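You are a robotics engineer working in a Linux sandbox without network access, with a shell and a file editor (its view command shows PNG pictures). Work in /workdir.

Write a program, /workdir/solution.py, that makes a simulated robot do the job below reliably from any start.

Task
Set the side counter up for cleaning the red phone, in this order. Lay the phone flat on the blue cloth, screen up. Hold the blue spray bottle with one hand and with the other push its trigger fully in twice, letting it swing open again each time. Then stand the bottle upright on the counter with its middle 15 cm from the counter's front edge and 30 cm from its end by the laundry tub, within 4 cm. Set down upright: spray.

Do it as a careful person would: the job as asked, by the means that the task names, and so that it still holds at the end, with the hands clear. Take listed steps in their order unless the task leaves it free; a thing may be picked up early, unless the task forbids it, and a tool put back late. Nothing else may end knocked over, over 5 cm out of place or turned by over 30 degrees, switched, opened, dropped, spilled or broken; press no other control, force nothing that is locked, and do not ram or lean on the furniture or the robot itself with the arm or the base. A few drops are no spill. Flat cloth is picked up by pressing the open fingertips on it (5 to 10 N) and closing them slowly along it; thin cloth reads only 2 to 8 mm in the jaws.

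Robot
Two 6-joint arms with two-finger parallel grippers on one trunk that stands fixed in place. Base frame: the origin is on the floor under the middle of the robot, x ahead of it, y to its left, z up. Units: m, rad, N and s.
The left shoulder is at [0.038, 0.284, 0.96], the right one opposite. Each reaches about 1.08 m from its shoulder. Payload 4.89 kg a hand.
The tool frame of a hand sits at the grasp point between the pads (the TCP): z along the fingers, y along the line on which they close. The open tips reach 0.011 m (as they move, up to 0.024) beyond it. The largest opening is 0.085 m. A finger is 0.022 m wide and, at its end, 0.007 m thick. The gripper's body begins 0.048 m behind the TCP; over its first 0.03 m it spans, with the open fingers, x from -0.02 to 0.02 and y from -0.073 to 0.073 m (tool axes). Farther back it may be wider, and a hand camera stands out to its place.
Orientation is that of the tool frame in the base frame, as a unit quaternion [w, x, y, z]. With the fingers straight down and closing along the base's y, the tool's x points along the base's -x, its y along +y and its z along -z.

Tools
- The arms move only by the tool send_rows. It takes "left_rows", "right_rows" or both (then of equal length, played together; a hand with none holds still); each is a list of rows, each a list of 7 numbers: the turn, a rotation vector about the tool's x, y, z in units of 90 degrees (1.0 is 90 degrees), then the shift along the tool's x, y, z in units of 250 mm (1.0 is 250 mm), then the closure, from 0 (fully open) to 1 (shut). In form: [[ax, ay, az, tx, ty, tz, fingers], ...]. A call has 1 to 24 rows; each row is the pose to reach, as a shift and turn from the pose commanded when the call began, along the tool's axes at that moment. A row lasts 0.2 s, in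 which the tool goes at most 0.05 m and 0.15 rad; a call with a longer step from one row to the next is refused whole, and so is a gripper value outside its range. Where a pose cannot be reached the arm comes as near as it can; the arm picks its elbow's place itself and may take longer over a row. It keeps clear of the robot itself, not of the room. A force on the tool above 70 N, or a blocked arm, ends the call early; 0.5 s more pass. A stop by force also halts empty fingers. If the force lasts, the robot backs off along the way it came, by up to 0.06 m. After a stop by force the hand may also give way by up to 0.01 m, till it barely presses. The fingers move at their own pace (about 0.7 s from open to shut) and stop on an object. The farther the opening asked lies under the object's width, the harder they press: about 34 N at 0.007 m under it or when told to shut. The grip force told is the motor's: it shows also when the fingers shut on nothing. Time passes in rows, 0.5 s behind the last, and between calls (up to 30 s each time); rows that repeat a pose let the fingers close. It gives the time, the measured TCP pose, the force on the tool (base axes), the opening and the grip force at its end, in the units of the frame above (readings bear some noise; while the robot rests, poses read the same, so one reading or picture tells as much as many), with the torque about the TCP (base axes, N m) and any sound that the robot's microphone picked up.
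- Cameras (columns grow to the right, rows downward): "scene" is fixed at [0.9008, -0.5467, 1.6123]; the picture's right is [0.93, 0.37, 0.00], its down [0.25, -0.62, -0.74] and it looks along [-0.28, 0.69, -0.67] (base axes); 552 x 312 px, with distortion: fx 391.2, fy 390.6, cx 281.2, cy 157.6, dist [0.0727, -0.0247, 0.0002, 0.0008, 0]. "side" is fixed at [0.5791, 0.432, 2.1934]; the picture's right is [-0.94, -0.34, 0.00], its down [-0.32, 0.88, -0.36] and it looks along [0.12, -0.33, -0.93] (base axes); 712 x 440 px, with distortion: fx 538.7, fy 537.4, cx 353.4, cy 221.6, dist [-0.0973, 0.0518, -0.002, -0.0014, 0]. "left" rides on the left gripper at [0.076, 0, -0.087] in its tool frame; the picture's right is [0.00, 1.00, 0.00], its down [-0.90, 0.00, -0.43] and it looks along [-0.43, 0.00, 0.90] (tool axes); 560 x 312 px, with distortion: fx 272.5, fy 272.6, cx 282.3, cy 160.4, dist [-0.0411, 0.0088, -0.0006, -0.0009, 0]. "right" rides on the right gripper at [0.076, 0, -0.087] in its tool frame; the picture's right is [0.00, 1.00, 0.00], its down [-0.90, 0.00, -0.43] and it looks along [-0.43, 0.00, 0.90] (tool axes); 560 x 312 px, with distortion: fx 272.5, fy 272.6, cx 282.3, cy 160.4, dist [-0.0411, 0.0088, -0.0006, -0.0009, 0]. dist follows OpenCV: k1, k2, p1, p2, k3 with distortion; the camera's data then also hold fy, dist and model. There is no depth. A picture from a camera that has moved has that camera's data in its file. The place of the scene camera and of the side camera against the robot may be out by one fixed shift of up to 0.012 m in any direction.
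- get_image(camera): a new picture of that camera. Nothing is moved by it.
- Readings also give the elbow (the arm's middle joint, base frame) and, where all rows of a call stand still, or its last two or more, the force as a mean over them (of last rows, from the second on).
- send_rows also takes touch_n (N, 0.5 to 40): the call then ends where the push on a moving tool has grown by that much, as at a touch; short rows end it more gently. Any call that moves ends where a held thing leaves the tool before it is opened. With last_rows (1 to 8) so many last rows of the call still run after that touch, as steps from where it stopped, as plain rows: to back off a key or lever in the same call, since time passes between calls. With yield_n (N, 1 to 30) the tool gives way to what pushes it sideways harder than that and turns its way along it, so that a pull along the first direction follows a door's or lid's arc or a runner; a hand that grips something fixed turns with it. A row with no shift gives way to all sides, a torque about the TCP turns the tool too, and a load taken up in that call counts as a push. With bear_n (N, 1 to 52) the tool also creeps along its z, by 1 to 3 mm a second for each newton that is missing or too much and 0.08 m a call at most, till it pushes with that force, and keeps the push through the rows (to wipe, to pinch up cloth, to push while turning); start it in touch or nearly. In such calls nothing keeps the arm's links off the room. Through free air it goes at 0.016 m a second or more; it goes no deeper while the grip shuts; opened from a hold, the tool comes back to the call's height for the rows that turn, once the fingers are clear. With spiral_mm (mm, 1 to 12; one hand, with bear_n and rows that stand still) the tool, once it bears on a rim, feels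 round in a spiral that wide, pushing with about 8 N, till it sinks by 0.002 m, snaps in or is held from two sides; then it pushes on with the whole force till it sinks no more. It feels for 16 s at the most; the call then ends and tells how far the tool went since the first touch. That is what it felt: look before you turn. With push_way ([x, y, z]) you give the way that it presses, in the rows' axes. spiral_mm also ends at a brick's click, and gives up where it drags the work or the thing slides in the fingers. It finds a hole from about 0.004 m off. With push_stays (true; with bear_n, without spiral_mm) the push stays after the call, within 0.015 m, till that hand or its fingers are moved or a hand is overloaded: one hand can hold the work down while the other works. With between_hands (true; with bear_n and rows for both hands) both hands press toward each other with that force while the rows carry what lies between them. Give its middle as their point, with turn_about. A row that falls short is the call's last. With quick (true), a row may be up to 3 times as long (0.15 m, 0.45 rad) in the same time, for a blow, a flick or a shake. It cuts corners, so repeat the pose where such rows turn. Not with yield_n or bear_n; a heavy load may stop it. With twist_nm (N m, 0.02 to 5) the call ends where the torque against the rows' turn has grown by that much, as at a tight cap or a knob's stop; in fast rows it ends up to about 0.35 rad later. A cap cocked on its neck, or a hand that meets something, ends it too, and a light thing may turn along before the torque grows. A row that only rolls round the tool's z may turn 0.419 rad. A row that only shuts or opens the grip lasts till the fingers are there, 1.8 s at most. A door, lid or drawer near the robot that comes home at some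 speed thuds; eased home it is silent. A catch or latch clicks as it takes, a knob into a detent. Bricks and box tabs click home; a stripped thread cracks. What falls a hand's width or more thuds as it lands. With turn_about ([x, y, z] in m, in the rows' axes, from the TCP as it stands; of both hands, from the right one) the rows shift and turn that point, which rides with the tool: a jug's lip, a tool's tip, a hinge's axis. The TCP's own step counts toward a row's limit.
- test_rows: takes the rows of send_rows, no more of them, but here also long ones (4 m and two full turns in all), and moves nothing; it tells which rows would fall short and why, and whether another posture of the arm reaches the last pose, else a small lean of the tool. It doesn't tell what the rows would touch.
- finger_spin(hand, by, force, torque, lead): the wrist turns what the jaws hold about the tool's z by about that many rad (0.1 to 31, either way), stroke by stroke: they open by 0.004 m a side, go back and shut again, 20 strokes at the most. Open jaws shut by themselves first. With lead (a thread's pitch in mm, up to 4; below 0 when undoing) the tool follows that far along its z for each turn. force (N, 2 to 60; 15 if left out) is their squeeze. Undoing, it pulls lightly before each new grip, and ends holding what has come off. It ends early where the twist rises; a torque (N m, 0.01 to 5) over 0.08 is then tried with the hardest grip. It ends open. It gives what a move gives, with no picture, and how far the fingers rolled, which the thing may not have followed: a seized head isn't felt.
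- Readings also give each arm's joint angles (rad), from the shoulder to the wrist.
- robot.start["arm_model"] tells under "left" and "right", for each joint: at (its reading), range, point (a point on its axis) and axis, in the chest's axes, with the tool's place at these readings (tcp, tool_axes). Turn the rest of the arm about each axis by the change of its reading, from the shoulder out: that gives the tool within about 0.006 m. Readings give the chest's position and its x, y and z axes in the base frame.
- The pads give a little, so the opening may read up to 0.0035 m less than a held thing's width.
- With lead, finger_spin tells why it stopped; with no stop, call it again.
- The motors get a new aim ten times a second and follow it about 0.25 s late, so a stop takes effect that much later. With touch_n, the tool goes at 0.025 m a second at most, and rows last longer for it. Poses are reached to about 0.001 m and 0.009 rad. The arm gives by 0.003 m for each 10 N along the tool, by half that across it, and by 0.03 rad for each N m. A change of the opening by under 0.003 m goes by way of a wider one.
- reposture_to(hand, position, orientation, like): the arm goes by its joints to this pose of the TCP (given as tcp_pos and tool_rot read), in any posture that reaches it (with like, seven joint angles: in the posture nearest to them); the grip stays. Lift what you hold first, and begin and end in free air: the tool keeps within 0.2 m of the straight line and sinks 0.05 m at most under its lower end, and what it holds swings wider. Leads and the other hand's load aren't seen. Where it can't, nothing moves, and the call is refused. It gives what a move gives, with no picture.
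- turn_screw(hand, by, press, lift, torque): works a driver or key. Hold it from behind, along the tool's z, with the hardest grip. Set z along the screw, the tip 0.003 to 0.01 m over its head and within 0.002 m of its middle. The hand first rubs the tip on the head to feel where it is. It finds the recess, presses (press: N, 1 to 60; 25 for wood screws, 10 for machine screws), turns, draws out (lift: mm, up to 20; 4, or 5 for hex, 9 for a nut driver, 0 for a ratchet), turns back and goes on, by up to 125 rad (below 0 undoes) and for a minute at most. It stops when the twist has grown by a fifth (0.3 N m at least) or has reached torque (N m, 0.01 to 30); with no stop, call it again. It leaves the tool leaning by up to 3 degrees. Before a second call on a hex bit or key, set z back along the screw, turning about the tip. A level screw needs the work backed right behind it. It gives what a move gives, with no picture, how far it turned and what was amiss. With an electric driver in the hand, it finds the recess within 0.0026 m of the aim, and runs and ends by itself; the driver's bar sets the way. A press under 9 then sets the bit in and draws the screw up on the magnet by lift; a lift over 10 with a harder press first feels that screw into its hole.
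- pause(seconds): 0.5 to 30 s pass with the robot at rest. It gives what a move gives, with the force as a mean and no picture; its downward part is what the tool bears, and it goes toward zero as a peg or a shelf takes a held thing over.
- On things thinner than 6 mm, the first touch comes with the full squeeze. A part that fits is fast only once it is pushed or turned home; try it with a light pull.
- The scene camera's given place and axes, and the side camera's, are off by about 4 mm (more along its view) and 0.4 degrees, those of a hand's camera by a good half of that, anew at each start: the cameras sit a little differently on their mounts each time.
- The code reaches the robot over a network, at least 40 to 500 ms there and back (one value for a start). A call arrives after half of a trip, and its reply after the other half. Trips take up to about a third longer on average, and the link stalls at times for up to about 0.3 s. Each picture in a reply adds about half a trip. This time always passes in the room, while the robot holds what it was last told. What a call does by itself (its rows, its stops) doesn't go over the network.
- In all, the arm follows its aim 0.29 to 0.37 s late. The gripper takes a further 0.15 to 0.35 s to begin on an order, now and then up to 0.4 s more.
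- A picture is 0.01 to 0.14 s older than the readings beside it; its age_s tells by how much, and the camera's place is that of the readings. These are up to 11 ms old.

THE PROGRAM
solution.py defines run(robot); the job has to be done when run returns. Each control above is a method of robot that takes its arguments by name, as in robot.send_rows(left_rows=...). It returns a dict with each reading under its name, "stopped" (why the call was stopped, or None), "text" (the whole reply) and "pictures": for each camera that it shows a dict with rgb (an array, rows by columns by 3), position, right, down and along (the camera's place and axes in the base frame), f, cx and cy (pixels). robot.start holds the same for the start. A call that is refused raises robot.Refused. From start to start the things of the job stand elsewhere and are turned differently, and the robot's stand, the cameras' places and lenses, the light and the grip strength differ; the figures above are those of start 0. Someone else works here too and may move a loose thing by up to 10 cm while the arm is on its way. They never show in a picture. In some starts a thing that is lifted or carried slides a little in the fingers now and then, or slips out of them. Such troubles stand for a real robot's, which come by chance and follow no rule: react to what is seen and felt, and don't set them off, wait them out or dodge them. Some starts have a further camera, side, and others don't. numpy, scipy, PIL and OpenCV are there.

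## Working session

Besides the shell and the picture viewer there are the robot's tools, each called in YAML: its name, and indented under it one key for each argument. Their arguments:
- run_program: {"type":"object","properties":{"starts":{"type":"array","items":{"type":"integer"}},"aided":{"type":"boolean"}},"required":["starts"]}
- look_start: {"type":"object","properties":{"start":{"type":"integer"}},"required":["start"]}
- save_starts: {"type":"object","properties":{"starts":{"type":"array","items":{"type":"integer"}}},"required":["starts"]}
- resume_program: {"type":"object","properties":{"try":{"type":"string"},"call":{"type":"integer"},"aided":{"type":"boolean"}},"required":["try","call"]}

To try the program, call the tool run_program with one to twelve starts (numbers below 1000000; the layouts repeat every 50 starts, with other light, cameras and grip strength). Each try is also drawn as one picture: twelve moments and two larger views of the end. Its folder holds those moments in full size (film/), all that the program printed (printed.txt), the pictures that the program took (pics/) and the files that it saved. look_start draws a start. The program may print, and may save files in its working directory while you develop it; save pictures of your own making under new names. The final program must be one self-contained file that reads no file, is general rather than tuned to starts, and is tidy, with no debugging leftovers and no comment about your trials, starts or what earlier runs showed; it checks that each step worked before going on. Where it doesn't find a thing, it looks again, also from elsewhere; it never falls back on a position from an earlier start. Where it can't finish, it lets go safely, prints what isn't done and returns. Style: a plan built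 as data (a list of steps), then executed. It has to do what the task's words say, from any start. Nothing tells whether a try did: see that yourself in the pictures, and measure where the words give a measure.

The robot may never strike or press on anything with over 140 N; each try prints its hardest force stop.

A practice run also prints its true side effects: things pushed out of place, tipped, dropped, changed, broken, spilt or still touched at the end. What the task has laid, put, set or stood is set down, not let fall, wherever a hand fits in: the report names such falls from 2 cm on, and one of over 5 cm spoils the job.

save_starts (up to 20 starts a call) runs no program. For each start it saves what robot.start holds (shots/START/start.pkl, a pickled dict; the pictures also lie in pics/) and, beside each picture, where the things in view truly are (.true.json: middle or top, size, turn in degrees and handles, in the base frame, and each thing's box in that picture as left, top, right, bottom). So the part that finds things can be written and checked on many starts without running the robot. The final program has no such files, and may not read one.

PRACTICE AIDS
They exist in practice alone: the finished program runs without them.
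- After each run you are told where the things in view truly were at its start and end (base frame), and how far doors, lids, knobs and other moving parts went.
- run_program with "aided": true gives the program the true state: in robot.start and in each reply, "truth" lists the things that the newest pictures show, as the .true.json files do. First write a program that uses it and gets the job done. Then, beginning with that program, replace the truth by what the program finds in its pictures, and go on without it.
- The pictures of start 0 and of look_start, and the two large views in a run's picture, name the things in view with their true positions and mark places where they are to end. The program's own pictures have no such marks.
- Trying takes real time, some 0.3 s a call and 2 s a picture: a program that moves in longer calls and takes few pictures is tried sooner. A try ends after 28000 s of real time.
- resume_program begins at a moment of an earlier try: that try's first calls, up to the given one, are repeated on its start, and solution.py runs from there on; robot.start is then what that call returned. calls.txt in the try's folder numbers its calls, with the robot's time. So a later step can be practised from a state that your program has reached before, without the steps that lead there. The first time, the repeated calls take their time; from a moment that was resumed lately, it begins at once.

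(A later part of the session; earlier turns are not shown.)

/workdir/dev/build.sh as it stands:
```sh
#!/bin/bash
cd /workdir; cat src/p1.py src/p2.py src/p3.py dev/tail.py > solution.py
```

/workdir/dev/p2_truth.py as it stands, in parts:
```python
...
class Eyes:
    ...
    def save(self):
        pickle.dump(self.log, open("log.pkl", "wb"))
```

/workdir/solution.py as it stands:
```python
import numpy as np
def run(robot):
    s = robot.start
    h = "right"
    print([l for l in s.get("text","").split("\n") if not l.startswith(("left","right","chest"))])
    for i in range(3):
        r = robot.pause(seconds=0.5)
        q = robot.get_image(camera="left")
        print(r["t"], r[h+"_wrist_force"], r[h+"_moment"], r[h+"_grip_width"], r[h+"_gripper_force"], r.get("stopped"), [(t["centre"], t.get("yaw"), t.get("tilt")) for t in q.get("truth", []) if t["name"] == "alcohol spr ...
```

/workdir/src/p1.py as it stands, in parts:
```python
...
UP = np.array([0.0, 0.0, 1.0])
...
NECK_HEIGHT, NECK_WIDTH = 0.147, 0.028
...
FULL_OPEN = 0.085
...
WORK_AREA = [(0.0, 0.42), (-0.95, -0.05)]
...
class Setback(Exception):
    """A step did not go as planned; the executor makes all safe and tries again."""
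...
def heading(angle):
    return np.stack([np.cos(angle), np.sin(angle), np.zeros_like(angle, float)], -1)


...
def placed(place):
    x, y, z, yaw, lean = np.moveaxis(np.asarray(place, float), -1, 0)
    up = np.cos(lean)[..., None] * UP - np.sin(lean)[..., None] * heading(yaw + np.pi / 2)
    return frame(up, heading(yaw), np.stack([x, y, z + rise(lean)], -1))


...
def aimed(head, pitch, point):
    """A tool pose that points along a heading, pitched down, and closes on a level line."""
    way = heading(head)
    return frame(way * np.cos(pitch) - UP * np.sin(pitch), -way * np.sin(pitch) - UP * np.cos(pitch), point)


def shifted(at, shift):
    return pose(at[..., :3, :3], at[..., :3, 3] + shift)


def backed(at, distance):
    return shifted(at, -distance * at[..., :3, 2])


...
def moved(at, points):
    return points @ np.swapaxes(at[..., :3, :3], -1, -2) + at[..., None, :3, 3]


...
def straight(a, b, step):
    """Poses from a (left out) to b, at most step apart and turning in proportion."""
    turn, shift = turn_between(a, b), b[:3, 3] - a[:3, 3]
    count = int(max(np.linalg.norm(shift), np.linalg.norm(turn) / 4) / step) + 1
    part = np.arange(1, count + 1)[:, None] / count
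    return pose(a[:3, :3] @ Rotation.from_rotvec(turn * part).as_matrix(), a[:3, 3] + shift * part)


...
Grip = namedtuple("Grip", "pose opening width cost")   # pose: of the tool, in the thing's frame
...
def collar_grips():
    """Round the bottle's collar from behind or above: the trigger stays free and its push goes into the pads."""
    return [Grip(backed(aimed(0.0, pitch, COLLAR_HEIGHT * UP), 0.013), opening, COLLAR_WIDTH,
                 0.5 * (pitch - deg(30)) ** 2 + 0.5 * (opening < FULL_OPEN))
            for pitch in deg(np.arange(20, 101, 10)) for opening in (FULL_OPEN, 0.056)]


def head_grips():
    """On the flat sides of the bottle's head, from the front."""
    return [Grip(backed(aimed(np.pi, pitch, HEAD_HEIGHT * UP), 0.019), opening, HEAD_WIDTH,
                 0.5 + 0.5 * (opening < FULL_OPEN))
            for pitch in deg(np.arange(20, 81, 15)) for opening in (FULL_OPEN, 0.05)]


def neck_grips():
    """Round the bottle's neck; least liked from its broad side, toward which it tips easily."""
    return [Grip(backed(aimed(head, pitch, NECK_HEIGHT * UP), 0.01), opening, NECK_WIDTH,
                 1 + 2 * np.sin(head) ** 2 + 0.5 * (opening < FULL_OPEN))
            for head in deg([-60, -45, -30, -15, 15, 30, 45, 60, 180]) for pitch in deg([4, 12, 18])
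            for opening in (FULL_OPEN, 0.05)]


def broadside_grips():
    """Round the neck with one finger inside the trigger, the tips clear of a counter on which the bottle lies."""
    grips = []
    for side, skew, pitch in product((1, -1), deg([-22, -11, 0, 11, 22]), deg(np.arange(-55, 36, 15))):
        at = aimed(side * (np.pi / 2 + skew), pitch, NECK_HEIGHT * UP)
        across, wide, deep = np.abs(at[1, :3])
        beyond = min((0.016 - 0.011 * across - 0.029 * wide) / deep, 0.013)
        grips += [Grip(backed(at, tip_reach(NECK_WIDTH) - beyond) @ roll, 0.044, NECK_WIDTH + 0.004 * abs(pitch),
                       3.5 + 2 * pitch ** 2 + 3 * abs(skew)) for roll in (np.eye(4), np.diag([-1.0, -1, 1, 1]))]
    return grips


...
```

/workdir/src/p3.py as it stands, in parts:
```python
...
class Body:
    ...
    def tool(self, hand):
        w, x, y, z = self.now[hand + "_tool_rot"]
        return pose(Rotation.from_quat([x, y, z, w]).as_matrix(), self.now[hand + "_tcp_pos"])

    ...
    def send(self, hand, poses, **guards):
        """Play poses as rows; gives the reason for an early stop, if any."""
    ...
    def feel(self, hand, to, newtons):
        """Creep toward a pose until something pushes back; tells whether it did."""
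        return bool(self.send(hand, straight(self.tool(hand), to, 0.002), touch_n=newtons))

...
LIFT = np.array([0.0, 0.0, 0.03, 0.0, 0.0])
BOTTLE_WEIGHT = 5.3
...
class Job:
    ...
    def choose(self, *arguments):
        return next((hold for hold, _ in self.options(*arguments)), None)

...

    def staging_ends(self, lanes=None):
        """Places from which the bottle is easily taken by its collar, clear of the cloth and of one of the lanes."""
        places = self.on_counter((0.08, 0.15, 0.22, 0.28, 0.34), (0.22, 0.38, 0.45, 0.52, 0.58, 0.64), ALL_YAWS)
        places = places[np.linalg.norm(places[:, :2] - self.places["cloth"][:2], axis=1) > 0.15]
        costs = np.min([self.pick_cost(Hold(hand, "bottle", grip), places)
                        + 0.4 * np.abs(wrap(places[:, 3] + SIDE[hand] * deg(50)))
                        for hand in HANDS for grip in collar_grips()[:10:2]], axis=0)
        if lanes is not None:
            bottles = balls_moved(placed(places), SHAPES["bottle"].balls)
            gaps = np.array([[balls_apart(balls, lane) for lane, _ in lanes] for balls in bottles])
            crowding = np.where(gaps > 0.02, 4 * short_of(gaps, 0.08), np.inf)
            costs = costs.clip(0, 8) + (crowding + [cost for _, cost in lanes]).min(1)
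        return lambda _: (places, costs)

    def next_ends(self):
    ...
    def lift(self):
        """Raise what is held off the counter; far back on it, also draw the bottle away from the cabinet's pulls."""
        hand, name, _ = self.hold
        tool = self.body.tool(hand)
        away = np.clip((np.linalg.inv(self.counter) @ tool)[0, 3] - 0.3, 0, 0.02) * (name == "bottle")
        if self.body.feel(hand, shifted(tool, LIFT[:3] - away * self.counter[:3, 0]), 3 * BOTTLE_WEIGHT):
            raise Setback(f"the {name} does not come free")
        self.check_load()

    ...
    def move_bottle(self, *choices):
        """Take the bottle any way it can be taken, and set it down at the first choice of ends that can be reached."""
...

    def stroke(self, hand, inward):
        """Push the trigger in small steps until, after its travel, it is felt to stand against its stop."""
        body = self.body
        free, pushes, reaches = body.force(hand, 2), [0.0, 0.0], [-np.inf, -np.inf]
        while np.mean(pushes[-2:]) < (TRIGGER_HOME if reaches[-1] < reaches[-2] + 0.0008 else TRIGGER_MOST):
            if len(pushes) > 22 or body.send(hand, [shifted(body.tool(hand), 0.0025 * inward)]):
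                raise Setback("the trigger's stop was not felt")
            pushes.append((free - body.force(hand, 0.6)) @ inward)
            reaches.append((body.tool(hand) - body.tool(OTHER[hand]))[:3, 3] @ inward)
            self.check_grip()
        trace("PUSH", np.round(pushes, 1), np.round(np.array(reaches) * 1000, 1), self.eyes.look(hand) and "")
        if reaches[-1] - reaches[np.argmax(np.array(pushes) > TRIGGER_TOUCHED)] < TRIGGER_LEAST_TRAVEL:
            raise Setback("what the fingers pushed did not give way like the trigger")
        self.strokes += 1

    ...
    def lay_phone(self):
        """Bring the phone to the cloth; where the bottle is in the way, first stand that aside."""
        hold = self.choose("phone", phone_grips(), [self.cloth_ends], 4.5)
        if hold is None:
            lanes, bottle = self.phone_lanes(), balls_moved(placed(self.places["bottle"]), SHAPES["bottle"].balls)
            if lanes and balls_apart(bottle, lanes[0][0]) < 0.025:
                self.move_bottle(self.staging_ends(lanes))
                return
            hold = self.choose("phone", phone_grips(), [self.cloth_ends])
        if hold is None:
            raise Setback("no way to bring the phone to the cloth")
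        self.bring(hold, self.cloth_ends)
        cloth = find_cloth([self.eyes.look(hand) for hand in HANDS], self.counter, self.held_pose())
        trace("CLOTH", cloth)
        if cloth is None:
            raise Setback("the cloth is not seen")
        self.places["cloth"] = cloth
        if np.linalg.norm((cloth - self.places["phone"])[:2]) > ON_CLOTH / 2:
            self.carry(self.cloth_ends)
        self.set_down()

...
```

```bash
cd /workdir && cp dev/solution_016.py solution.py; python - <<'E'
from PIL import Image
o=Image.new('RGB',(1280,1200))
for i,n in enumerate((20,26)):
    o.paste(Image.open(f'/workdir/runs/016_start{n}/film.png').convert('RGB').crop((0,0,1280,600)),(0,600*i))
o.save('/tmp/a.png')
E
for r in runs/0*; do [ -f $r/trace.txt ] && grep -E "CHOSE bottle|PRINT (hold|stand|push|lay).*(left the tool|force on the tool|not properly|does not|not bear)" $r/trace.txt | awk -v r=$r '{ if ($3=="CHOSE") last=$5" "$6; else print r, $1, "["last"]", substr($0, index($0,"PRINT")+6, 100) }'; done | cut -c6-170
```

```text
007_start0 307.9 [right 0.38] stand the bottle in its place: stopped in row 2 (right hand): the force on the tool changed by as mu
007_start0 364.3 [left 0.09] stand the bottle in its place: stopped in row 4 (left hand): the force on the tool changed by as muc
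007_start2 38.6 [] lay the phone on the cloth: stopped in row 4 (left hand): the held thing left the tool; the commande
007_start5 131.6 [left 1.81] hold the bottle: the bottle is not properly between the fingers
007_start5 195.5 [left 1.92] hold the bottle: the bottle is not properly between the fingers
007_start5 262.4 [left 2.03] hold the bottle: the bottle is not properly between the fingers
007_start5 329.2 [left 1.91] hold the bottle: the bottle is not properly between the fingers
007_start5 395.2 [left 1.97] hold the bottle: the bottle is not properly between the fingers
007_start5 466.0 [left 1.88] hold the bottle: the bottle is not properly between the fingers
007_start5 531.5 [left 1.87] hold the bottle: the bottle is not properly between the fingers
007_start5 598.3 [left 1.87] hold the bottle: the bottle is not properly between the fingers
007_start5 665.8 [left 2.47] hold the bottle: the bottle is not properly between the fingers
007_start5 731.1 [left 1.86] hold the bottle: the bottle is not properly between the fingers
007_start5 797.8 [left 2.13] hold the bottle: the bottle is not properly between the fingers
007_start5 864.6 [left 2.06] hold the bottle: the bottle is not properly between the fingers
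007_start5 926.2 [left 1.57] hold the bottle: the bottle is not properly between the fingers
007_start5 990.0 [left 1.71] hold the bottle: the bottle is not properly between the fingers
007_start7 64.7 [] lay the phone on the cloth: stopped in row 4 (left hand): the held thing left the tool; the commande
007_start7 132.1 [] lay the phone on the cloth: stopped in row 8 (left hand): the held thing left the tool; the commande
009_start9 48.7 [] lay the phone on the cloth: the phone is not properly between the fingers
010_start14 377.1 [left 8.94] stand the bottle up if it has fallen: stopped in row 2 (left hand): the force on the tool changed by
011_start3 148.2 [left 1.51] lay the phone on the cloth: stopped in row 7 (left hand): the held thing left the tool; the commande
011_start3 207.0 [left 1.51] lay the phone on the cloth: stopped in row 7 (left hand): the held thing left the tool; the commande
014_start52 80.7 [] lay the phone on the cloth: stopped in row 7 (left hand): the held thing left the tool; the commande
014_start56 127.9 [right 0.26] hold the bottle: stopped in row 6 (right hand): the force on the tool changed by as much as was aske
014_start56 300.2 [right 0.18] stand the bottle in its place: stopped in row 5 (right hand): the force on the tool changed by as mu
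014_start56 379.3 [right 0.14] stand the bottle in its place: the bottle is not properly between the fingers
```

View /tmp/a.png

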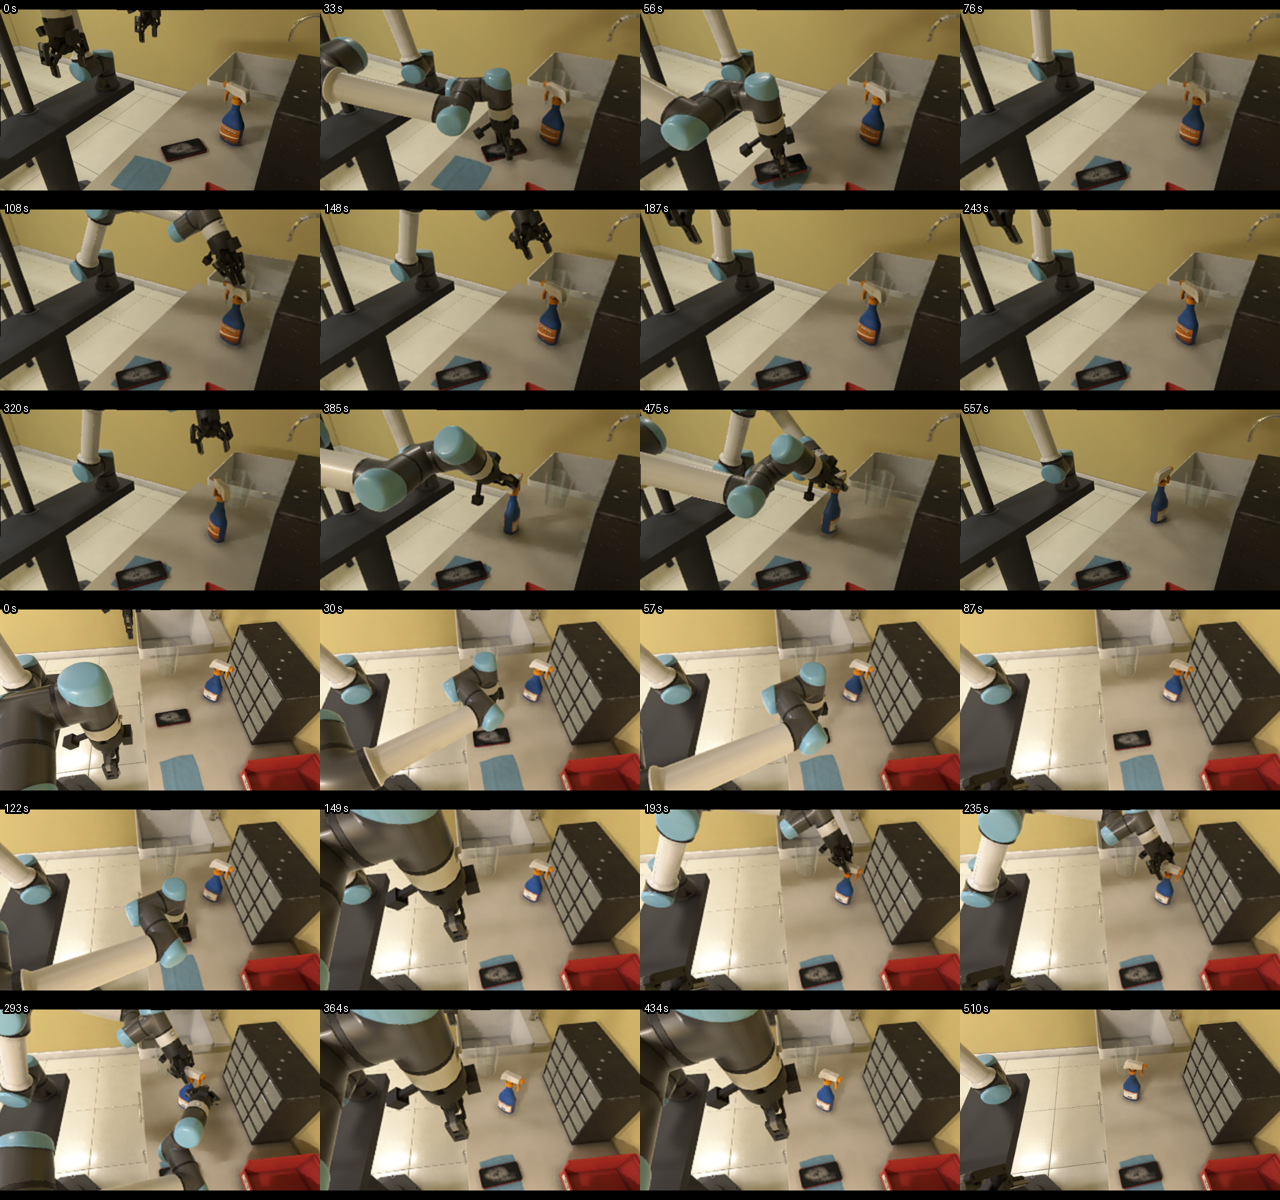

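```bash
cd /workdir && cat dev/fake.py; cat dev/knock.py; ls shots | tr '\n' ' '
```

```text
"""kinematic dry run of the aided build, on saved or random layouts"""
import sys,json,glob,pickle,time,io,contextlib,importlib.util
import numpy as np
def load(path='solution.py'):
    sp=importlib.util.spec_from_file_location('sol',path); m=importlib.util.module_from_spec(sp); sp.loader.exec_module(m); return m
class Fake:
    class Refused(Exception): pass
    def __init__(s,m,n,seed=None):
        s.m=m; s.start=pickle.load(open(f'shots/{n}/start.pkl','rb')); T={}
        for f in glob.glob(f'shots/{n}/pics/*.true.json'):
            for t in json.load(open(f))['things']: T[t['name']]=t
        s.T=T; s.dy=T['side counter']['top'][1]-0.13
        p=T['red phone']; b=T['alcohol spray']; yaw=np.radians(b['yaw']+180)
        s.P={'phone':m.placed([*p['centre'][:2],0.896,np.radians(p['yaw']+90),0]),'bottle':m.placed([*(np.array(b['centre'])-0.0095*m.heading(yaw))[:2],0.896,yaw,0])}
        if seed is not None:
            r=np.random.default_rng(seed); cl=np.array(T['screen cloth']['centre'][:2])
            while 1:
                a=np.array([r.uniform(0.64,0.95),r.uniform(-0.03,0.28)+s.dy]); c=np.array([r.uniform(0.64,0.99),r.uniform(-0.08,0.28)+s.dy]); ya,yc=r.uniform(-np.pi,np.pi,2)
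                if np.linalg.norm(a-c)>0.14 and np.linalg.norm(a-cl)>0.17 and np.linalg.norm(c-cl)>0.118 and c[0]+0.026+0.033*max(np.cos(yc),-0.5*np.cos(yc))<1.017: break
            s.P={'phone':m.placed([*a,0.896,ya,0]),'bottle':m.placed([*c,0.896,yc,0])}
            if seed>=1000:
                s.P['phone']=m.placed([*cl,0.896,ya,0]); C=m.turned([0.6,0.51+s.dy,0.896],0.0)
                blocks=[m.box(C,*k) for k in m.KEEP_OUT[1:]]+[m.box(s.P['phone'],*m.SHAPES['phone'].blocks[0])]
                while 1:
                    c=np.array([r.uniform(0.68,0.92),r.uniform(-0.05,0.25)+s.dy]); yc=r.uniform(-np.pi,np.pi); sd=r.choice([1,-1])
                    for lean in np.radians(np.arange(20,96,5)):
                        B=m.placed([*c,0.896,yc,sd*lean]); b=m.balls_moved(B,m.SHAPES['bottle'].balls); g=[(m.outside(b[:,:3],k)-b[:,3]).min() for k in blocks]
                        if g[0]<-0.005: break
                    if min(g[1:])>0 and b[:,0].min()>0.6 and lean>0.4: break
                s.P['bottle']=B
        if seed is not None and seed>=9000:
            b=[(0.768,-0.133,-1.595,-1.67),(0.92,0.03,0.263,1.65),(0.784,0.014,-1.433,-1.65),(0.909,0.117,0.287,-1.65)][[8,9,14,12].index(n)]; s.P['bottle']=m.placed([*b[:2],0.896,*b[2:]])
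        s.P0={k:m.place_of(v).round(3) for k,v in s.P.items()}
        s.hold=None; s.st=dict(s.start); s.arms={h:m.Arm(s.start,h) for h in m.HANDS}; s.start['truth']=s.truth(); s.rows=0; s.picks=[]; s.cl={'left':0,'right':0}
    def truth(s):
        m=s.m; T=s.T; p=m.place_of(s.P['phone']); T['red phone'].update(centre=list((p[:3]+[0,0,0.004]).round(4)),yaw=round(np.degrees(p[3])-90,1))
        B=s.P['bottle']; T['alcohol spray'].update(centre=list((B@[0.0095,0,0.1122,1])[:3].round(4)),yaw=round(np.degrees(m.place_of(B)[3])+180,1))
        T['alcohol spray trigger'].update(axis=list(B[:3,1]),pivot=list((B@[0.0365,0,0.203,1])[:3]))
        return [dict(t) for t in T.values()]
    def tool(s,h):
        w,x,y,z=s.st[h+'_tool_rot']; return s.m.pose(s.m.Rotation.from_quat([x,y,z,w]).as_matrix(),s.st[h+'_tcp_pos'])
    def send_rows(s,**k):
        m=s.m; s.st['stopped']=None
        for h in m.HANDS:
            if h+'_rows' not in k: continue
            B=s.tool(h); last=np.eye(4); assert len(k[h+'_rows'])<=24
            for r in k[h+'_rows']:
                D=m.pose(m.Rotation.from_rotvec(np.array(r[:3])*np.pi/2).as_matrix(),np.array(r[3:6])*0.25)
                assert np.linalg.norm(D[:3,3]-last[:3,3])<0.05 and np.linalg.norm(m.turn_between(D,last))<0.15,'long row'
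                last=D; T=B@D; s.rows+=1; s.st['t']=round(s.st['t']+0.2,1)
                if 'touch_n' in k:
                    low=(T@s.hold[2])[2,3] if s.hold and s.hold[0]==h else m.moved(T,np.array([(x,0,0.011) for x in(-0.011,0.011)]))[:,2].min()
                    if low<0.8955: T=m.shifted(T,[0,0,0.896-low]); s.st['stopped']='touch'
                a=s.arms[h]; lo,hi=a.low.copy(),a.high.copy(); a.low=lo-0.08; a.high=hi+0.08; q=a.joints(T); a.low,a.high=lo,hi
                assert np.isfinite(q).all(),'unreachable row'
                x,y,z,w=m.Rotation.from_matrix(T[:3,:3]).as_quat()
                s.st[h+'_tcp_pos']=list(T[:3,3]); s.st[h+'_tool_rot']=[w,x,y,z]; s.st[h+'_joint angles']=list(np.insert(q,2,0))
                if s.hold and s.hold[0]==h: s.P[s.hold[1]]=T@s.hold[2]
                if s.st['stopped']: break
            c=r[6]
            if c!=s.cl[h]:
                s.cl[h]=c; w=0.085*(1-c)
                if s.hold and s.hold[0]==h: s.hold=None
                if c==1:
                    for n,pt,ww in(('phone',[0,0,0.015,1],0.073),('bottle',[0,0,0.171,1],0.033),('bottle',[0,0,0.147,1],0.028),('bottle',[0,0,0.207,1],0.024)):
                        if np.linalg.norm((s.P[n]@pt)[:3]-m.backed(T,-0.013*(n!='phone'))[:3,3])<(0.018 if n=='phone' else 0.009):
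                            s.hold=(h,n,np.linalg.inv(T)@s.P[n]); w=ww; z=s.hold[2][2,:3]; s.picks.append(f'{h[0]}:{n}{ww*1000:.0f} p{np.degrees(np.arcsin(np.clip(-T[2,2],-1,1))):.0f} h{np.degrees(np.arctan2(z[1],z[0])):.0f}'); break
                s.st[h+'_grip_width']=w
        return s.out()
    def out(s):
        m=s.m
        for h in m.HANDS:
            F=np.zeros(3)
            if s.hold and s.hold[0]==h and s.P[s.hold[1]][2,3]>0.9: F[2]=-{'phone':1.8,'bottle':5.3}[s.hold[1]]
            if s.hold and s.hold[0]!=h and s.hold[1]=='bottle':
                p=(np.linalg.inv(s.P['bottle'])@s.tool(h))[:3,3]
                if abs(p[1])<0.03 and p[0]<0.06: F=s.P['bottle'][:3,0]*(5+(0.06-p[0])*900)
            s.st[h+'_wrist_force']=list(F)
        return dict(s.st,pictures={},truth=s.truth())
    def get_image(s,camera): return dict(s.out(),pictures={camera:None})
    def pause(s,**k): return s.out()
def stub(m,f):
    """truth in place of vision"""
    notes=[]
    m.trace=lambda *a: notes.append(f'{a[1][0]}{a[2][0]}{a[3]}') if a[0]=='CHOSE' else None
    m.Eyes.look=lambda s,h:m.namedtuple('P','tool')(s.body.tool(h)); m.Eyes.calibrate=lambda s,p:None
    m.find_counter=lambda p:m.turned([0.6,0.51+f.dy,0.896],0.0)
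    def flat(n,near=None):
        if n=='cloth': return np.array([*f.T['screen cloth']['centre'][:2],0.896,0.0,0])
        return m.place_of(f.P['phone'])
    j=m.Job.__init__
    def made(s,r): j(s,r); s.put_by_hand|={'phone'} if np.linalg.norm(flat('phone')[:2]-flat('cloth')[:2])<0.01 else set()
    m.Job.__init__=made
    m.find_flat=lambda p,n,c:flat(n); m.find_cloth=lambda p,c,a:flat('cloth'); m.fit_flat=lambda p,n,c,least=0:flat(n)
    m.find_bottle=lambda p,c:m.place_of(f.P['bottle']); m.fit_bottle=lambda p,a,s:f.P['bottle'].copy(); m.bottle_score=lambda p,a,s=0:-s; m.shows_bottle=lambda p,a:True
    return notes
def one(a):
    m=load(a[2]); f=Fake(m,a[0],a[1]); notes=stub(m,f); buf=io.StringIO(); t=time.time()
    try:
        with contextlib.redirect_stdout(buf): m._run(f)
    except Exception as e:
        import traceback; buf.write('crash '+traceback.format_exc().replace('\n',' | ')[-700:])
    bad=list(dict.fromkeys(l for l in buf.getvalue().split('\n') if l and 'is done' not in l))
    return f'{a[0]} {a[1]} {time.time()-t:.0f}s ph {f.P0["phone"][[0,1,3]].round(2)} bo {f.P0["bottle"][[0,1,3,4]].round(2)} {" ".join(f.picks)} | {" ".join(notes)} {bad or ""}'
if __name__=='__main__':
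    from multiprocessing import Pool
    a,b=int(sys.argv[2]),int(sys.argv[3])
    jobs=[(n%20,n if sys.argv[1]=='rand' else None,sys.argv[4] if len(sys.argv)>4 else 'solution.py') for n in range(a,b)]
    if sys.argv[1]=='knock': jobs=[(n,9000,'solution.py') for n in (8,9,14,12)]
    with Pool(2) as p:
        for r in p.imap(one,jobs): print(r,flush=True)

# ---- development only: knock the bottle over once the phone is laid
_knocked = []
def _knock(job):
    _knocked.append(1)
    B = placed(job.places["bottle"]); b = job.places["bottle"]; best = []
    for side in (1, -1):
        way = side * B[:3, 1]; head = b[:3] + 0.25 * way
        if head[0] < 0.63 or head[1] > job.counter[1, 3] - 0.17 or np.linalg.norm((head - job.places["cloth"][:3])[:2]) < 0.14: continue
        for hand in HANDS:
            sp = job.space(hand, 0.0, "bottle")
            for h in ALL_YAWS:
                for p in deg([20, 40, 60, 80]):
                    if heading(h) @ way < -0.3 and p < 1.3: continue
                    a = backed(aimed(h, p, b[:3] + 0.205 * UP - 0.06 * way), 0.01); c = shifted(a, 0.145 * way)
                    cost = job.space(hand, 0.0).cost(a) + sp.cost(c) + sp.cost(backed(c, 0.1)) + 3 * (side == KNOCK_SIDE)
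                    best.append((float(cost), hand, a, c))
    if not best: print("no knock"); return
    cost, hand, a, c = min(best, key=lambda t: t[0]); trace("KNOCK", cost, hand)
    if not np.isfinite(cost): print("no knock"); return
    job.body.fingers(hand, 0); job.travel(hand, a); job.body.slide(hand, c, 0.012); job.body.call("pause", seconds=2)
    job.body.slide(hand, backed(c, 0.1)); job.surveyed = False
    job.locate([job.eyes.look(h) for h in HANDS])
KNOCK_SIDE = 1
PLAN.insert(3, Step("KNOCK", _knock, lambda job: bool(_knocked)))
0 1 10 11 12 13 14 15 16 17 18 19 2 3 4 5 6 7 8 9 
```

```bash
cd /workdir && export OMP_NUM_THREADS=1 OPENBLAS_NUM_THREADS=1 && python - <<'E'
s=open('dev/fake.py').read()
s=s.replace("        if seed is not None and seed>=9000:","""        if seed is not None and 500<=seed<1000:
            L=LAY[seed-500]; yaw=np.radians(L[6]+180)
            s.P={'phone':m.placed([*L[1:3],0.896,np.radians(L[3]+90),0]),'bottle':m.placed([*(np.array(L[4:6])-0.0095*m.heading(yaw)[:2]),0.896,yaw,0])}
        if seed is not None and seed>=9000:""")
s=s.replace("class Fake:","""LAY={20:(2,.78,.051,-40,.894,.192,-17),21:(1,.841,.111,141,.725,-.037,-164),22:(0,.853,.136,112,.885,-.03,34),23:(0,.664,.065,75,.853,-.003,-153),24:(0,.65,.043,-178,.766,.074,-16),
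25:(0,.7,.174,-36,.935,.095,-155),26:(0,.73,.09,-86,.94,.183,133),27:(2,.666,.043,-122,.94,.269,173),28:(1,.885,.175,-174,.754,.058,-51),29:(1,.758,-.052,164,.668,.089,13)}
class Fake:""")
s=s.replace("    if sys.argv[1]=='knock'","    if sys.argv[1]=='real': jobs=[((LAY[n][0],500+n) if n in LAY else (n,None))+('solution.py',) for n in range(a,b)]\n    if sys.argv[1]=='knock'")
s=s.replace("if s.hold and s.hold[0]==h: s.hold=None","if s.hold and s.hold[0]==h: s.picks.append('>%.2f,%.2f'%tuple(s.P[s.hold[1]][:2,3]-[0,s.dy])*(s.hold[1]=='bottle')); s.hold=None")
s=s.replace("""f'{a[1][0]}{a[2][0]}{a[3]}') if a[0]=='CHOSE' else None""","""f'{a[1][0]}{a[2][0]}{a[3]}') if a[0]=='CHOSE' and not (a[1]=='phone' and notes and notes[-1][0]=='p') else None""")
open('dev/fake.py','w').write(s)
E
dev/build.sh; python dev/fake.py real 0 30 2>&1 | cut -c1-220
```

```text
0 None 14s ph [ 0.93  0.22 -1.22] bo [ 0.73 -0.05  0.35  0.  ] r:bottle33 p40 h0 >0.94,-0.07 l:phone73 p72 h-0  r:bottle33 p40 h-0 >0.75,0.21 | pl1.34 br2.88 pl1.34 br0.5 
1 None 6s ph [0.67 0.17 1.61] bo [0.89 0.08 0.82 0.  ] r:phone73 p84 h-0  r:bottle33 p30 h0 >0.75,0.21 | pr0.4 br0.22 
2 None 5s ph [ 0.72  0.13 -1.48] bo [ 0.88  0.26 -0.24 -0.  ] l:phone73 p84 h-0  l:bottle33 p40 h-0 >0.75,0.21 | pl0.35 bl0.3 
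3 None 16s ph [ 0.82  0.19 -0.8 ] bo [ 0.73 -0.02 -1.99  0.  ] l:bottle33 p30 h0 >0.94,-0.07 l:phone73 p78 h-0  l:bottle33 p30 h-0 >0.75,0.21 | pl0.51 bl1.74 pl0.51 bl0.45 
4 None 12s ph [0.67 0.09 1.22] bo [0.92 0.07 2.23 0.  ] r:phone73 p90 h0  l:bottle24 p35 h180 >0.68,0.06 r:bottle33 p30 h0 >0.75,0.21 | pr0.23 bl1.11 br0.21 
5 None 15s ph [0.89 0.12 3.14] bo [ 0.99  0.02 -1.57  0.  ] l:phone73 p78 h180  l:bottle28 p20 h90 >0.88,0.06 l:bottle33 p50 h-0 >0.75,0.21 | pl0.56 bl5.33 bl0.42 
6 None 6s ph [0.76 0.09 1.19] bo [0.88 0.03 0.8  0.  ] l:phone73 p72 h-180  r:bottle33 p30 h0 >0.75,0.21 | pl0.78 br0.25 
7 None 14s ph [0.66 0.2  2.81] bo [0.9  0.03 1.82 0.  ] l:phone73 p78 h180  l:bottle24 p35 h180 >0.82,-0.01 r:bottle33 p40 h0 >0.75,0.21 | pl0.55 bl1.05 br0.3 
8 None 6s ph [0.7  0.12 1.08] bo [ 0.83 -0.02  1.24  0.  ] r:phone73 p84 h-0  r:bottle33 p40 h0 >0.75,0.21 | pr0.32 br0.27 
9 None 6s ph [0.68 0.09 2.46] bo [0.94 0.06 0.44 0.  ] r:phone73 p90 h180  r:bottle33 p30 h0 >0.75,0.21 | pr0.28 br0.34 
10 None 6s ph [ 0.87  0.19 -0.91] bo [ 0.91  0.05 -0.47 -0.  ] l:phone73 p78 h-0  l:bottle33 p40 h0 >0.75,0.21 | pl0.54 bl0.33 
11 None 5s ph [0.78 0.02 2.32] bo [ 0.93 -0.08 -0.58 -0.  ] r:phone73 p84 h180  l:bottle33 p30 h0 >0.75,0.21 | pr0.38 bl0.38 
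12 None 6s ph [ 0.72  0.11 -1.26] bo [ 0.84  0.04 -0.18 -0.  ] l:phone73 p78 h-0  l:bottle33 p30 h0 >0.75,0.21 | pl0.47 bl0.29 
13 None 10s ph [ 0.8   0.16 -0.96] bo [ 0.85 -0.06  2.01  0.  ] l:phone73 p78 h-0  l:bottle24 p35 h180 >0.82,-0.01 r:bottle33 p40 h0 >0.75,0.21 | pl0.49 bl1.02 br0.3 
14 None 5s ph [0.69 0.21 2.41] bo [ 0.84  0.   -1.38 -0.  ] l:phone73 p84 h-180  l:bottle33 p50 h0 >0.75,0.21 | pl0.38 bl0.43 
15 None 18s ph [0.68 0.15 1.96] bo [ 0.64 -0.04 -0.38 -0.  ] l:bottle33 p40 h-0 >0.88,0.06 r:phone73 p84 h-0  l:bottle33 p50 h0 >0.75,0.21 | pr0.45 bl0.86 pr0.45 bl0.31 
16 None 5s ph [ 0.64  0.14 -1.22] bo [ 0.88  0.09 -0.84 -0.  ] r:phone73 p90 h180  l:bottle33 p50 h-0 >0.75,0.21 | pr0.34 bl0.29 
17 None 14s ph [ 0.89  0.15 -0.21] bo [ 0.66  0.06 -1.69  0.  ] l:bottle33 p50 h0 >0.94,0.29 l:phone73 p78 h0  l:bottle33 p50 h-0 >0.75,0.21 | pl0.53 bl2.43 pl0.54 bl0.54 
18 None 9s ph [ 0.73 -0.03  0.31] bo [ 0.94  0.01 -3.05  0.  ] r:phone73 p90 h0  r:bottle24 p35 h180 >0.82,0.06 l:bottle33 p40 h-0 >0.75,0.21 | pr0.2 br1.3 bl0.42 
19 None 10s ph [ 0.91 -0.02 -1.27] bo [ 0.9   0.21 -1.9   0.  ] l:phone73 p66 h-0  r:bottle28 p18 h-180 >0.68,0.13 l:bottle33 p60 h0 >0.75,0.21 | pl3.65 br2.95 bl0.47 
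2 520 11s ph [0.78 0.05 0.87] bo [0.9  0.19 2.84 0.  ] r:phone73 p84 h0  l:bottle24 p50 h180 >0.75,0.13 r:bottle33 p40 h-0 >0.75,0.21 | pr0.27 bl1.2 br0.17 
1 521 19s ph [ 0.84  0.11 -2.25] bo [ 0.72 -0.04  0.28  0.  ] r:bottle33 p40 h-0 >0.94,-0.07 l:phone73 p78 h180  r:bottle33 p40 h0 >0.75,0.21 | pl0.71 br1.54 pl0.71 br0.5 
0 522 13s ph [ 0.85  0.14 -2.76] bo [ 0.89 -0.02 -2.55  0.  ] l:phone73 p78 h-180  r:bottle24 p50 h180 >0.75,-0.01 l:bottle33 p50 h0 >0.75,0.21 | pl0.62 br1.13 bl0.41 
0 523 7s ph [0.66 0.06 2.88] bo [ 0.84 -0.01  0.47  0.  ] r:phone73 p90 h180  r:bottle33 p30 h-0 >0.75,0.21 | pr0.24 br0.28 
0 524 14s ph [ 0.65  0.04 -1.54] bo [0.78 0.07 2.86 0.  ] r:phone73 p60 h-180  l:bottle24 p50 h180 >0.75,0.06 r:bottle33 p40 h0 >0.75,0.21 | pr2.23 bl1.08 br0.24 
0 525 7s ph [0.7  0.17 0.94] bo [0.93 0.09 0.44 0.  ] r:phone73 p78 h0  r:bottle33 p30 h0 >0.75,0.21 | pr0.47 br0.3 
0 526 7s ph [0.73 0.09 0.07] bo [ 0.93  0.19 -0.82 -0.  ] r:phone73 p84 h0  l:bottle33 p50 h0 >0.75,0.21 | pr0.3 bl0.31 
2 527 7s ph [ 0.67  0.04 -0.56] bo [ 0.93  0.27 -0.12 -0.  ] r:phone73 p90 h180  l:bottle33 p40 h0 >0.75,0.21 | pr0.18 bl0.37 
1 528 20s ph [ 0.88  0.18 -1.47] bo [0.76 0.05 2.25 0.  ] r:bottle28 p18 h-60 >0.94,-0.07 l:phone73 p72 h-0  r:bottle33 p40 h0 >0.75,0.21 | pl0.69 br4.39 pl0.69 br0.5 
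1 529 5s ph [ 0.76 -0.05 -1.85] bo [ 0.68  0.09 -2.92  0.  ] r:phone73 p90 h-180  l:bottle33 p90 h-0 >0.75,0.21 | pr0.12 bl1.23 
```

```bash
cd /workdir && export OMP_NUM_THREADS=1 OPENBLAS_NUM_THREADS=1 && timeout 570 python dev/fake.py rand 1000 1030 2>&1 | sed -e 's/ph \[[^]]*\] //' -e 's/Not done.*//' | cut -c1-200
```

```text
0 1000 13s bo [0.75 0.18 0.32 1.66] l:bottle28 p75 h-79 >0.75,0.13 r:bottle33 p30 h-0 >0.75,0.21 | bl4.37 br0.09 
1 1001 15s bo [ 0.83 -0.02 -2.18  1.66] r:bottle28 p80 h-90 >0.68,-0.01 r:bottle33 p40 h-0 >0.75,0.21 | br4.47 br0.3 
2 1002 15s bo [ 0.9   0.1  -0.84  1.66] l:bottle28 p80 h-90 >0.68,-0.01 r:bottle33 p30 h0 >0.75,0.21 | bl4.18 br0.23 
3 1003 14s bo [ 0.89  0.07 -2.42 -0.87] r:bottle24 p13 h180 >0.68,0.13 l:bottle33 p50 h0 >0.75,0.21 | br4.37 bl0.36 
4 1004 15s bo [ 0.92  0.23  1.6  -1.66] l:bottle28 p65 h90 >0.88,0.06 l:bottle33 p50 h0 >0.75,0.21 | bl4.82 bl0.36 
5 1005 12s bo [ 0.84  0.1  -0.33 -1.66] l:bottle28 p85 h90 >0.68,0.13 l:bottle33 p50 h-0 >0.75,0.21 | bl4.93 bl0.31 
6 1006 15s bo [ 0.79  0.19 -3.02 -1.66] r:bottle28 p65 h90 >0.82,0.13 l:bottle33 p50 h-0 >0.75,0.21 | br4.38 bl0.23 
7 1007 18s bo [0.88 0.1  1.94 0.7 ] l:bottle28 p45 h-90 >0.75,0.13 r:bottle33 p30 h0 >0.75,0.21 | bl4.07 br0.12 
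8 1008 18s bo [ 0.76  0.02 -2.85  1.66] l:bottle28 p80 h-90 >0.68,0.06 r:bottle33 p30 h0 >0.75,0.21 | bl4.16 br0.23 
9 1009 19s bo [ 0.86  0.03 -1.39 -0.78] l:bottle28 p44 h45 >0.82,0.06 l:bottle33 p50 h-0 >0.75,0.21 | bl2.56 bl0.3 
10 1010 15s bo [ 0.78  0.12 -2.61  1.66] l:bottle28 p80 h-90 >0.75,0.13 r:bottle33 p30 h0 >0.75,0.21 | bl4.35 br0.12 
11 1011 12s bo [ 0.71  0.08 -0.76 -1.66] l:bottle28 p80 h90 >0.68,0.13 l:bottle33 p50 h-0 >0.75,0.21 | bl3.96 bl0.26 
12 1012 11s bo [0.71 0.2  1.2  1.66] l:bottle28 p85 h-90 >0.68,0.06 r:bottle33 p30 h0 >0.75,0.21 | bl4.3 br0.19 
13 1013 13s bo [0.88 0.25 1.58 0.7 ] l:bottle28 p37 h-60 >0.75,0.13 r:bottle33 p30 h-0 >0.75,0.21 | bl3.59 br0.09 
14 1014 15s bo [0.88 0.19 0.53 0.96] r:bottle33 p22 h-0 >0.82,0.13 r:bottle33 p30 h0 >0.75,0.21 | br0.79 br0.12 
15 1015 8s bo [ 0.76  0.16 -1.18 -1.66] l:bottle28 p85 h90 >0.68,0.13 l:bottle33 p50 h-0 >0.75,0.21 | bl4.62 bl0.31 
16 1016 10s bo [ 0.77  0.2   3.06 -1.66] r:bottle28 p80 h90 >0.68,0.13 l:bottle33 p50 h-0 >0.75,0.21 | br4.16 bl0.24 
17 1017 11s bo [ 0.87  0.05  1.92 -1.66] l:bottle28 p80 h90 >0.75,0.13 l:bottle33 p50 h-0 >0.75,0.21 | bl4.77 bl0.28 
18 1018 10s bo [ 0.75  0.08 -0.1   1.66] r:bottle28 p80 h-90 >0.68,0.13 r:bottle33 p40 h0 >0.75,0.21 | br4.21 br0.19 
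19 1019 10s bo [ 0.74 -0.07  0.04 -1.66] l:bottle28 p80 h90 >0.68,0.13 l:bottle33 p50 h-0 >0.75,0.21 | bl4.17 bl0.26 
0 1020 9s bo [ 0.89  0.14  1.46 -1.66] r:bottle28 p65 h90 >0.88,0.13 l:bottle33 p50 h-0 >0.75,0.21 | br4.26 bl0.24 
1 1021 8s bo [ 0.83 -0.02 -0.09 -1.66] l:bottle28 p65 h90 >0.88,0.06 l:bottle33 p50 h-0 >0.75,0.21 | bl4.19 bl0.36 
2 1022 9s bo [ 0.87  0.11 -2.27  1.66] l:bottle28 p80 h-90 >0.75,0.06 r:bottle33 p30 h0 >0.75,0.21 | bl4.32 br0.21 
3 1023 8s bo [0.7  0.03 1.27 1.66] r:bottle28 p66 h-68 >0.68,-0.01 r:bottle33 p30 h-0 >0.75,0.21 | br5.02 br0.27 
4 1024 11s bo [0.89 0.24 1.14 0.52] l:bottle28 p25 h-30 >0.88,0.13 r:bottle33 p20 h0 >0.75,0.21 | bl1.96 br0.2 
5 1025 10s bo [ 0.84 -0.05  0.66 -1.66] r:bottle28 p80 h90 >0.68,-0.01 l:bottle33 p30 h-0 >0.75,0.21 | br4.22 bl0.29 
6 1026 9s bo [ 0.89  0.1  -2.54 -0.96] r:bottle24 p11 h180 >0.75,0.13 l:bottle33 p50 h0 >0.75,0.21 | br3.29 bl0.37 
7 1027 11s bo [ 0.77 -0.02 -2.88  1.66] l:bottle28 p80 h-90 >0.68,-0.01 r:bottle33 p30 h0 >0.75,0.21 | bl4.15 br0.27 
8 1028 13s bo [0.87 0.07 2.64 1.66] l:bottle28 p66 h-112 >0.75,0.13 r:bottle33 p30 h0 >0.75,0.21 | bl5.39 br0.09 
9 1029 14s bo [ 0.81  0.02  2.03 -1.66] l:bottle28 p75 h101 >0.68,0.06 l:bottle33 p50 h0 >0.75,0.21 | bl7.02 bl0.39 
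```

```bash
cd /workdir && export OMP_NUM_THREADS=1 OPENBLAS_NUM_THREADS=1 && python - <<'E'
def sub(path, old, new):
    s = open(path).read(); assert s.count(old) == 1, (path, old, s.count(old)); open(path, "w").write(s.replace(old, new))
sub("src/p1.py", '''    """Round the bottle's neck; least liked from its broad side, toward which it tips easily."""
    return [Grip(backed(aimed(head, pitch, NECK_HEIGHT * UP), 0.01), opening, NECK_WIDTH,
                 1 + 2 * np.sin(head) ** 2 + 0.5 * (opening < FULL_OPEN))''',
'''    """Round the bottle's neck: a last resort, as its head overhangs the fingers and may tip it if it comes down."""
    return [Grip(backed(aimed(head, pitch, NECK_HEIGHT * UP), 0.01), opening, NECK_WIDTH,
                 6 + 2 * np.sin(head) ** 2 + 0.5 * (opening < FULL_OPEN))''')
sub("src/p1.py", "3.5 + 2 * pitch ** 2 + 3 * abs(skew))", "8.5 + 2 * pitch ** 2 + 3 * abs(skew))")
sub("src/p3.py", '''        """Creep toward a pose until something pushes back; tells whether it did."""
        return bool(self.send(hand, straight(self.tool(hand), to, 0.002), touch_n=newtons))''',
'''        """Creep toward a pose until something pushes back; gives the reason for the stop, or None."""
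        return self.send(hand, straight(self.tool(hand), to, 0.002), touch_n=newtons)''')
sub("src/p3.py", '''        if self.body.feel(hand, shifted(tool, LIFT[:3] - away * self.counter[:3, 0]), 3 * BOTTLE_WEIGHT):
            raise Setback(f"the {name} does not come free")
''', '''        stopped = self.body.feel(hand, shifted(tool, LIFT[:3] - away * self.counter[:3, 0]), 3 * BOTTLE_WEIGHT)
        if stopped:
            raise Setback(f"lifting the {name} {stopped}")
''')
sub("src/p3.py", '''    def staging_ends(self, lanes=None):
        """Places from which the bottle is easily taken by its collar, clear of the cloth and of one of the lanes."""
''', '''    def staging_ends(self, lanes=None):
        """Places where the bottle's collar is easily taken, clear of the cloth and of a lane, best mid-counter."""
''')
sub("src/p3.py", '''            costs = costs.clip(0, 8) + (crowding + [cost for _, cost in lanes]).min(1)
''', '''            costs = costs.clip(0, 8) + (crowding + [cost for _, cost in lanes]).min(1)
        costs += 30 * (moved(np.linalg.inv(self.counter), places[:, :3])[:, 0] - np.mean(WORK_AREA[0])) ** 2
''')
sub("src/p3.py", '''    def stroke(self, hand, inward):''', '''    def clear_lane(self, lanes):
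        """Stand the bottle out of the phone's way; rather than carry it there by the neck, first turn it round."""
        ends = self.staging_ends(lanes)
        if "bottle" not in self.put_by_hand and self.choose("bottle", collar_grips() + head_grips(), [ends]) is None:
            ends = self.staging_ends()
        self.move_bottle(ends)

    def stroke(self, hand, inward):''')
sub("src/p3.py", "                self.move_bottle(self.staging_ends(lanes))\n", "                self.clear_lane(lanes)\n")
E
dev/build.sh; python dev/fake.py real 0 30 2>&1 | sed -e 's/ph \[[^]]*\] //' | cut -c1-220
```

```text
0 None 19s bo [ 0.73 -0.05  0.35  0.  ] r:bottle33 p40 h0 >0.94,-0.07 l:phone73 p72 h-0  r:bottle33 p40 h-0 >0.75,0.21 | pl1.34 br3.39 br3.39 pl1.34 br0.5 
1 None 7s bo [0.89 0.08 0.82 0.  ] r:phone73 p84 h-0  r:bottle33 p30 h0 >0.75,0.21 | pr0.4 br0.22 
2 None 7s bo [ 0.88  0.26 -0.24 -0.  ] l:phone73 p84 h-0  l:bottle33 p40 h-0 >0.75,0.21 | pl0.35 bl0.3 
3 None 22s bo [ 0.73 -0.02 -1.99  0.  ] l:bottle33 p30 h0 >0.94,-0.07 l:phone73 p78 h-0  l:bottle33 p30 h-0 >0.75,0.21 | pl0.51 bl2.25 bl2.25 pl0.51 bl0.45 
4 None 13s bo [0.92 0.07 2.23 0.  ] r:phone73 p90 h0  l:bottle24 p35 h180 >0.82,-0.01 r:bottle33 p40 h0 >0.75,0.21 | pr0.23 bl1.12 br0.32 
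5 None 16s bo [ 0.99  0.02 -1.57  0.  ] l:phone73 p78 h180  l:bottle28 p20 h90 >0.82,-0.01 l:bottle33 p50 h-0 >0.75,0.21 | pl0.56 bl10.39 bl0.36 
6 None 8s bo [0.88 0.03 0.8  0.  ] l:phone73 p72 h-180  r:bottle33 p30 h0 >0.75,0.21 | pl0.78 br0.25 
7 None 14s bo [0.9  0.03 1.82 0.  ] l:phone73 p78 h180  l:bottle24 p35 h180 >0.82,-0.01 r:bottle33 p40 h0 >0.75,0.21 | pl0.55 bl1.06 br0.3 
8 None 6s bo [ 0.83 -0.02  1.24  0.  ] r:phone73 p84 h-0  r:bottle33 p40 h0 >0.75,0.21 | pr0.32 br0.27 
9 None 7s bo [0.94 0.06 0.44 0.  ] r:phone73 p90 h180  r:bottle33 p30 h0 >0.75,0.21 | pr0.28 br0.34 
10 None 8s bo [ 0.91  0.05 -0.47 -0.  ] l:phone73 p78 h-0  l:bottle33 p40 h0 >0.75,0.21 | pl0.54 bl0.33 
11 None 7s bo [ 0.93 -0.08 -0.58 -0.  ] r:phone73 p84 h180  l:bottle33 p30 h0 >0.75,0.21 | pr0.38 bl0.38 
12 None 8s bo [ 0.84  0.04 -0.18 -0.  ] l:phone73 p78 h-0  l:bottle33 p30 h0 >0.75,0.21 | pl0.47 bl0.29 
13 None 16s bo [ 0.85 -0.06  2.01  0.  ] l:phone73 p78 h-0  l:bottle24 p35 h180 >0.82,-0.01 r:bottle33 p40 h0 >0.75,0.21 | pl0.49 bl1.02 br0.3 
14 None 7s bo [ 0.84  0.   -1.38 -0.  ] l:phone73 p84 h-180  l:bottle33 p50 h0 >0.75,0.21 | pl0.38 bl0.43 
15 None 31s bo [ 0.64 -0.04 -0.38 -0.  ] l:bottle33 p40 h-0 >0.88,0.06 r:phone73 p84 h-0  l:bottle33 p50 h0 >0.75,0.21 | pr0.45 bl1.01 bl1.01 pr0.45 bl0.31 
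16 None 7s bo [ 0.88  0.09 -0.84 -0.  ] r:phone73 p90 h180  l:bottle33 p50 h-0 >0.75,0.21 | pr0.34 bl0.29 
17 None 21s bo [ 0.66  0.06 -1.69  0.  ] l:bottle33 p50 h0 >0.94,0.29 l:phone73 p78 h0  l:bottle33 p50 h-0 >0.75,0.21 | pl0.53 bl2.93 bl2.93 pl0.54 bl0.54 
18 None 12s bo [ 0.94  0.01 -3.05  0.  ] r:phone73 p90 h0  r:bottle24 p35 h180 >0.82,0.06 l:bottle33 p40 h-0 >0.75,0.21 | pr0.2 br1.3 bl0.42 
19 None 12s bo [ 0.9   0.21 -1.9   0.  ] l:phone73 p66 h-0  r:bottle28 p18 h-180 >0.75,0.13 l:bottle33 p50 h-0 >0.75,0.21 | pl3.65 br8.1 bl0.37 
2 520 11s bo [0.9  0.19 2.84 0.  ] r:phone73 p84 h0  l:bottle24 p50 h180 >0.75,0.13 r:bottle33 p40 h-0 >0.75,0.21 | pr0.27 bl1.31 br0.17 
1 521 20s bo [ 0.72 -0.04  0.28  0.  ] r:bottle33 p30 h0 >0.75,0.29 r:phone73 p66 h180  r:bottle33 p30 h0 >0.75,0.21 | pl0.71 br1.75 br1.75 pr0.84 br0.26 
0 522 11s bo [ 0.89 -0.02 -2.55  0.  ] l:phone73 p78 h-180  r:bottle24 p35 h180 >0.82,-0.01 l:bottle33 p40 h0 >0.75,0.21 | pl0.62 br1.15 bl0.46 
0 523 7s bo [ 0.84 -0.01  0.47  0.  ] r:phone73 p90 h180  r:bottle33 p30 h-0 >0.75,0.21 | pr0.24 br0.28 
0 524 15s bo [0.78 0.07 2.86 0.  ] r:phone73 p60 h-180  l:bottle24 p50 h180 >0.75,0.06 r:bottle33 p40 h0 >0.75,0.21 | pr2.23 bl1.19 br0.24 
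0 525 6s bo [0.93 0.09 0.44 0.  ] r:phone73 p78 h0  r:bottle33 p30 h0 >0.75,0.21 | pr0.47 br0.3 
0 526 7s bo [ 0.93  0.19 -0.82 -0.  ] r:phone73 p84 h0  l:bottle33 p50 h0 >0.75,0.21 | pr0.3 bl0.31 
2 527 6s bo [ 0.93  0.27 -0.12 -0.  ] r:phone73 p90 h180  l:bottle33 p40 h0 >0.75,0.21 | pr0.18 bl0.37 
1 528 27s bo [0.76 0.05 2.25 0.  ] l:bottle24 p20 h180 >0.88,-0.13 l:phone73 p72 h-0  r:bottle33 p40 h0 >0.75,0.21 | pl0.69 bl6.58 bl6.58 pl0.69 br0.76 
1 529 7s bo [ 0.68  0.09 -2.92  0.  ] r:phone73 p90 h-180  l:bottle33 p90 h-0 >0.75,0.21 | pr0.12 bl1.23 
```

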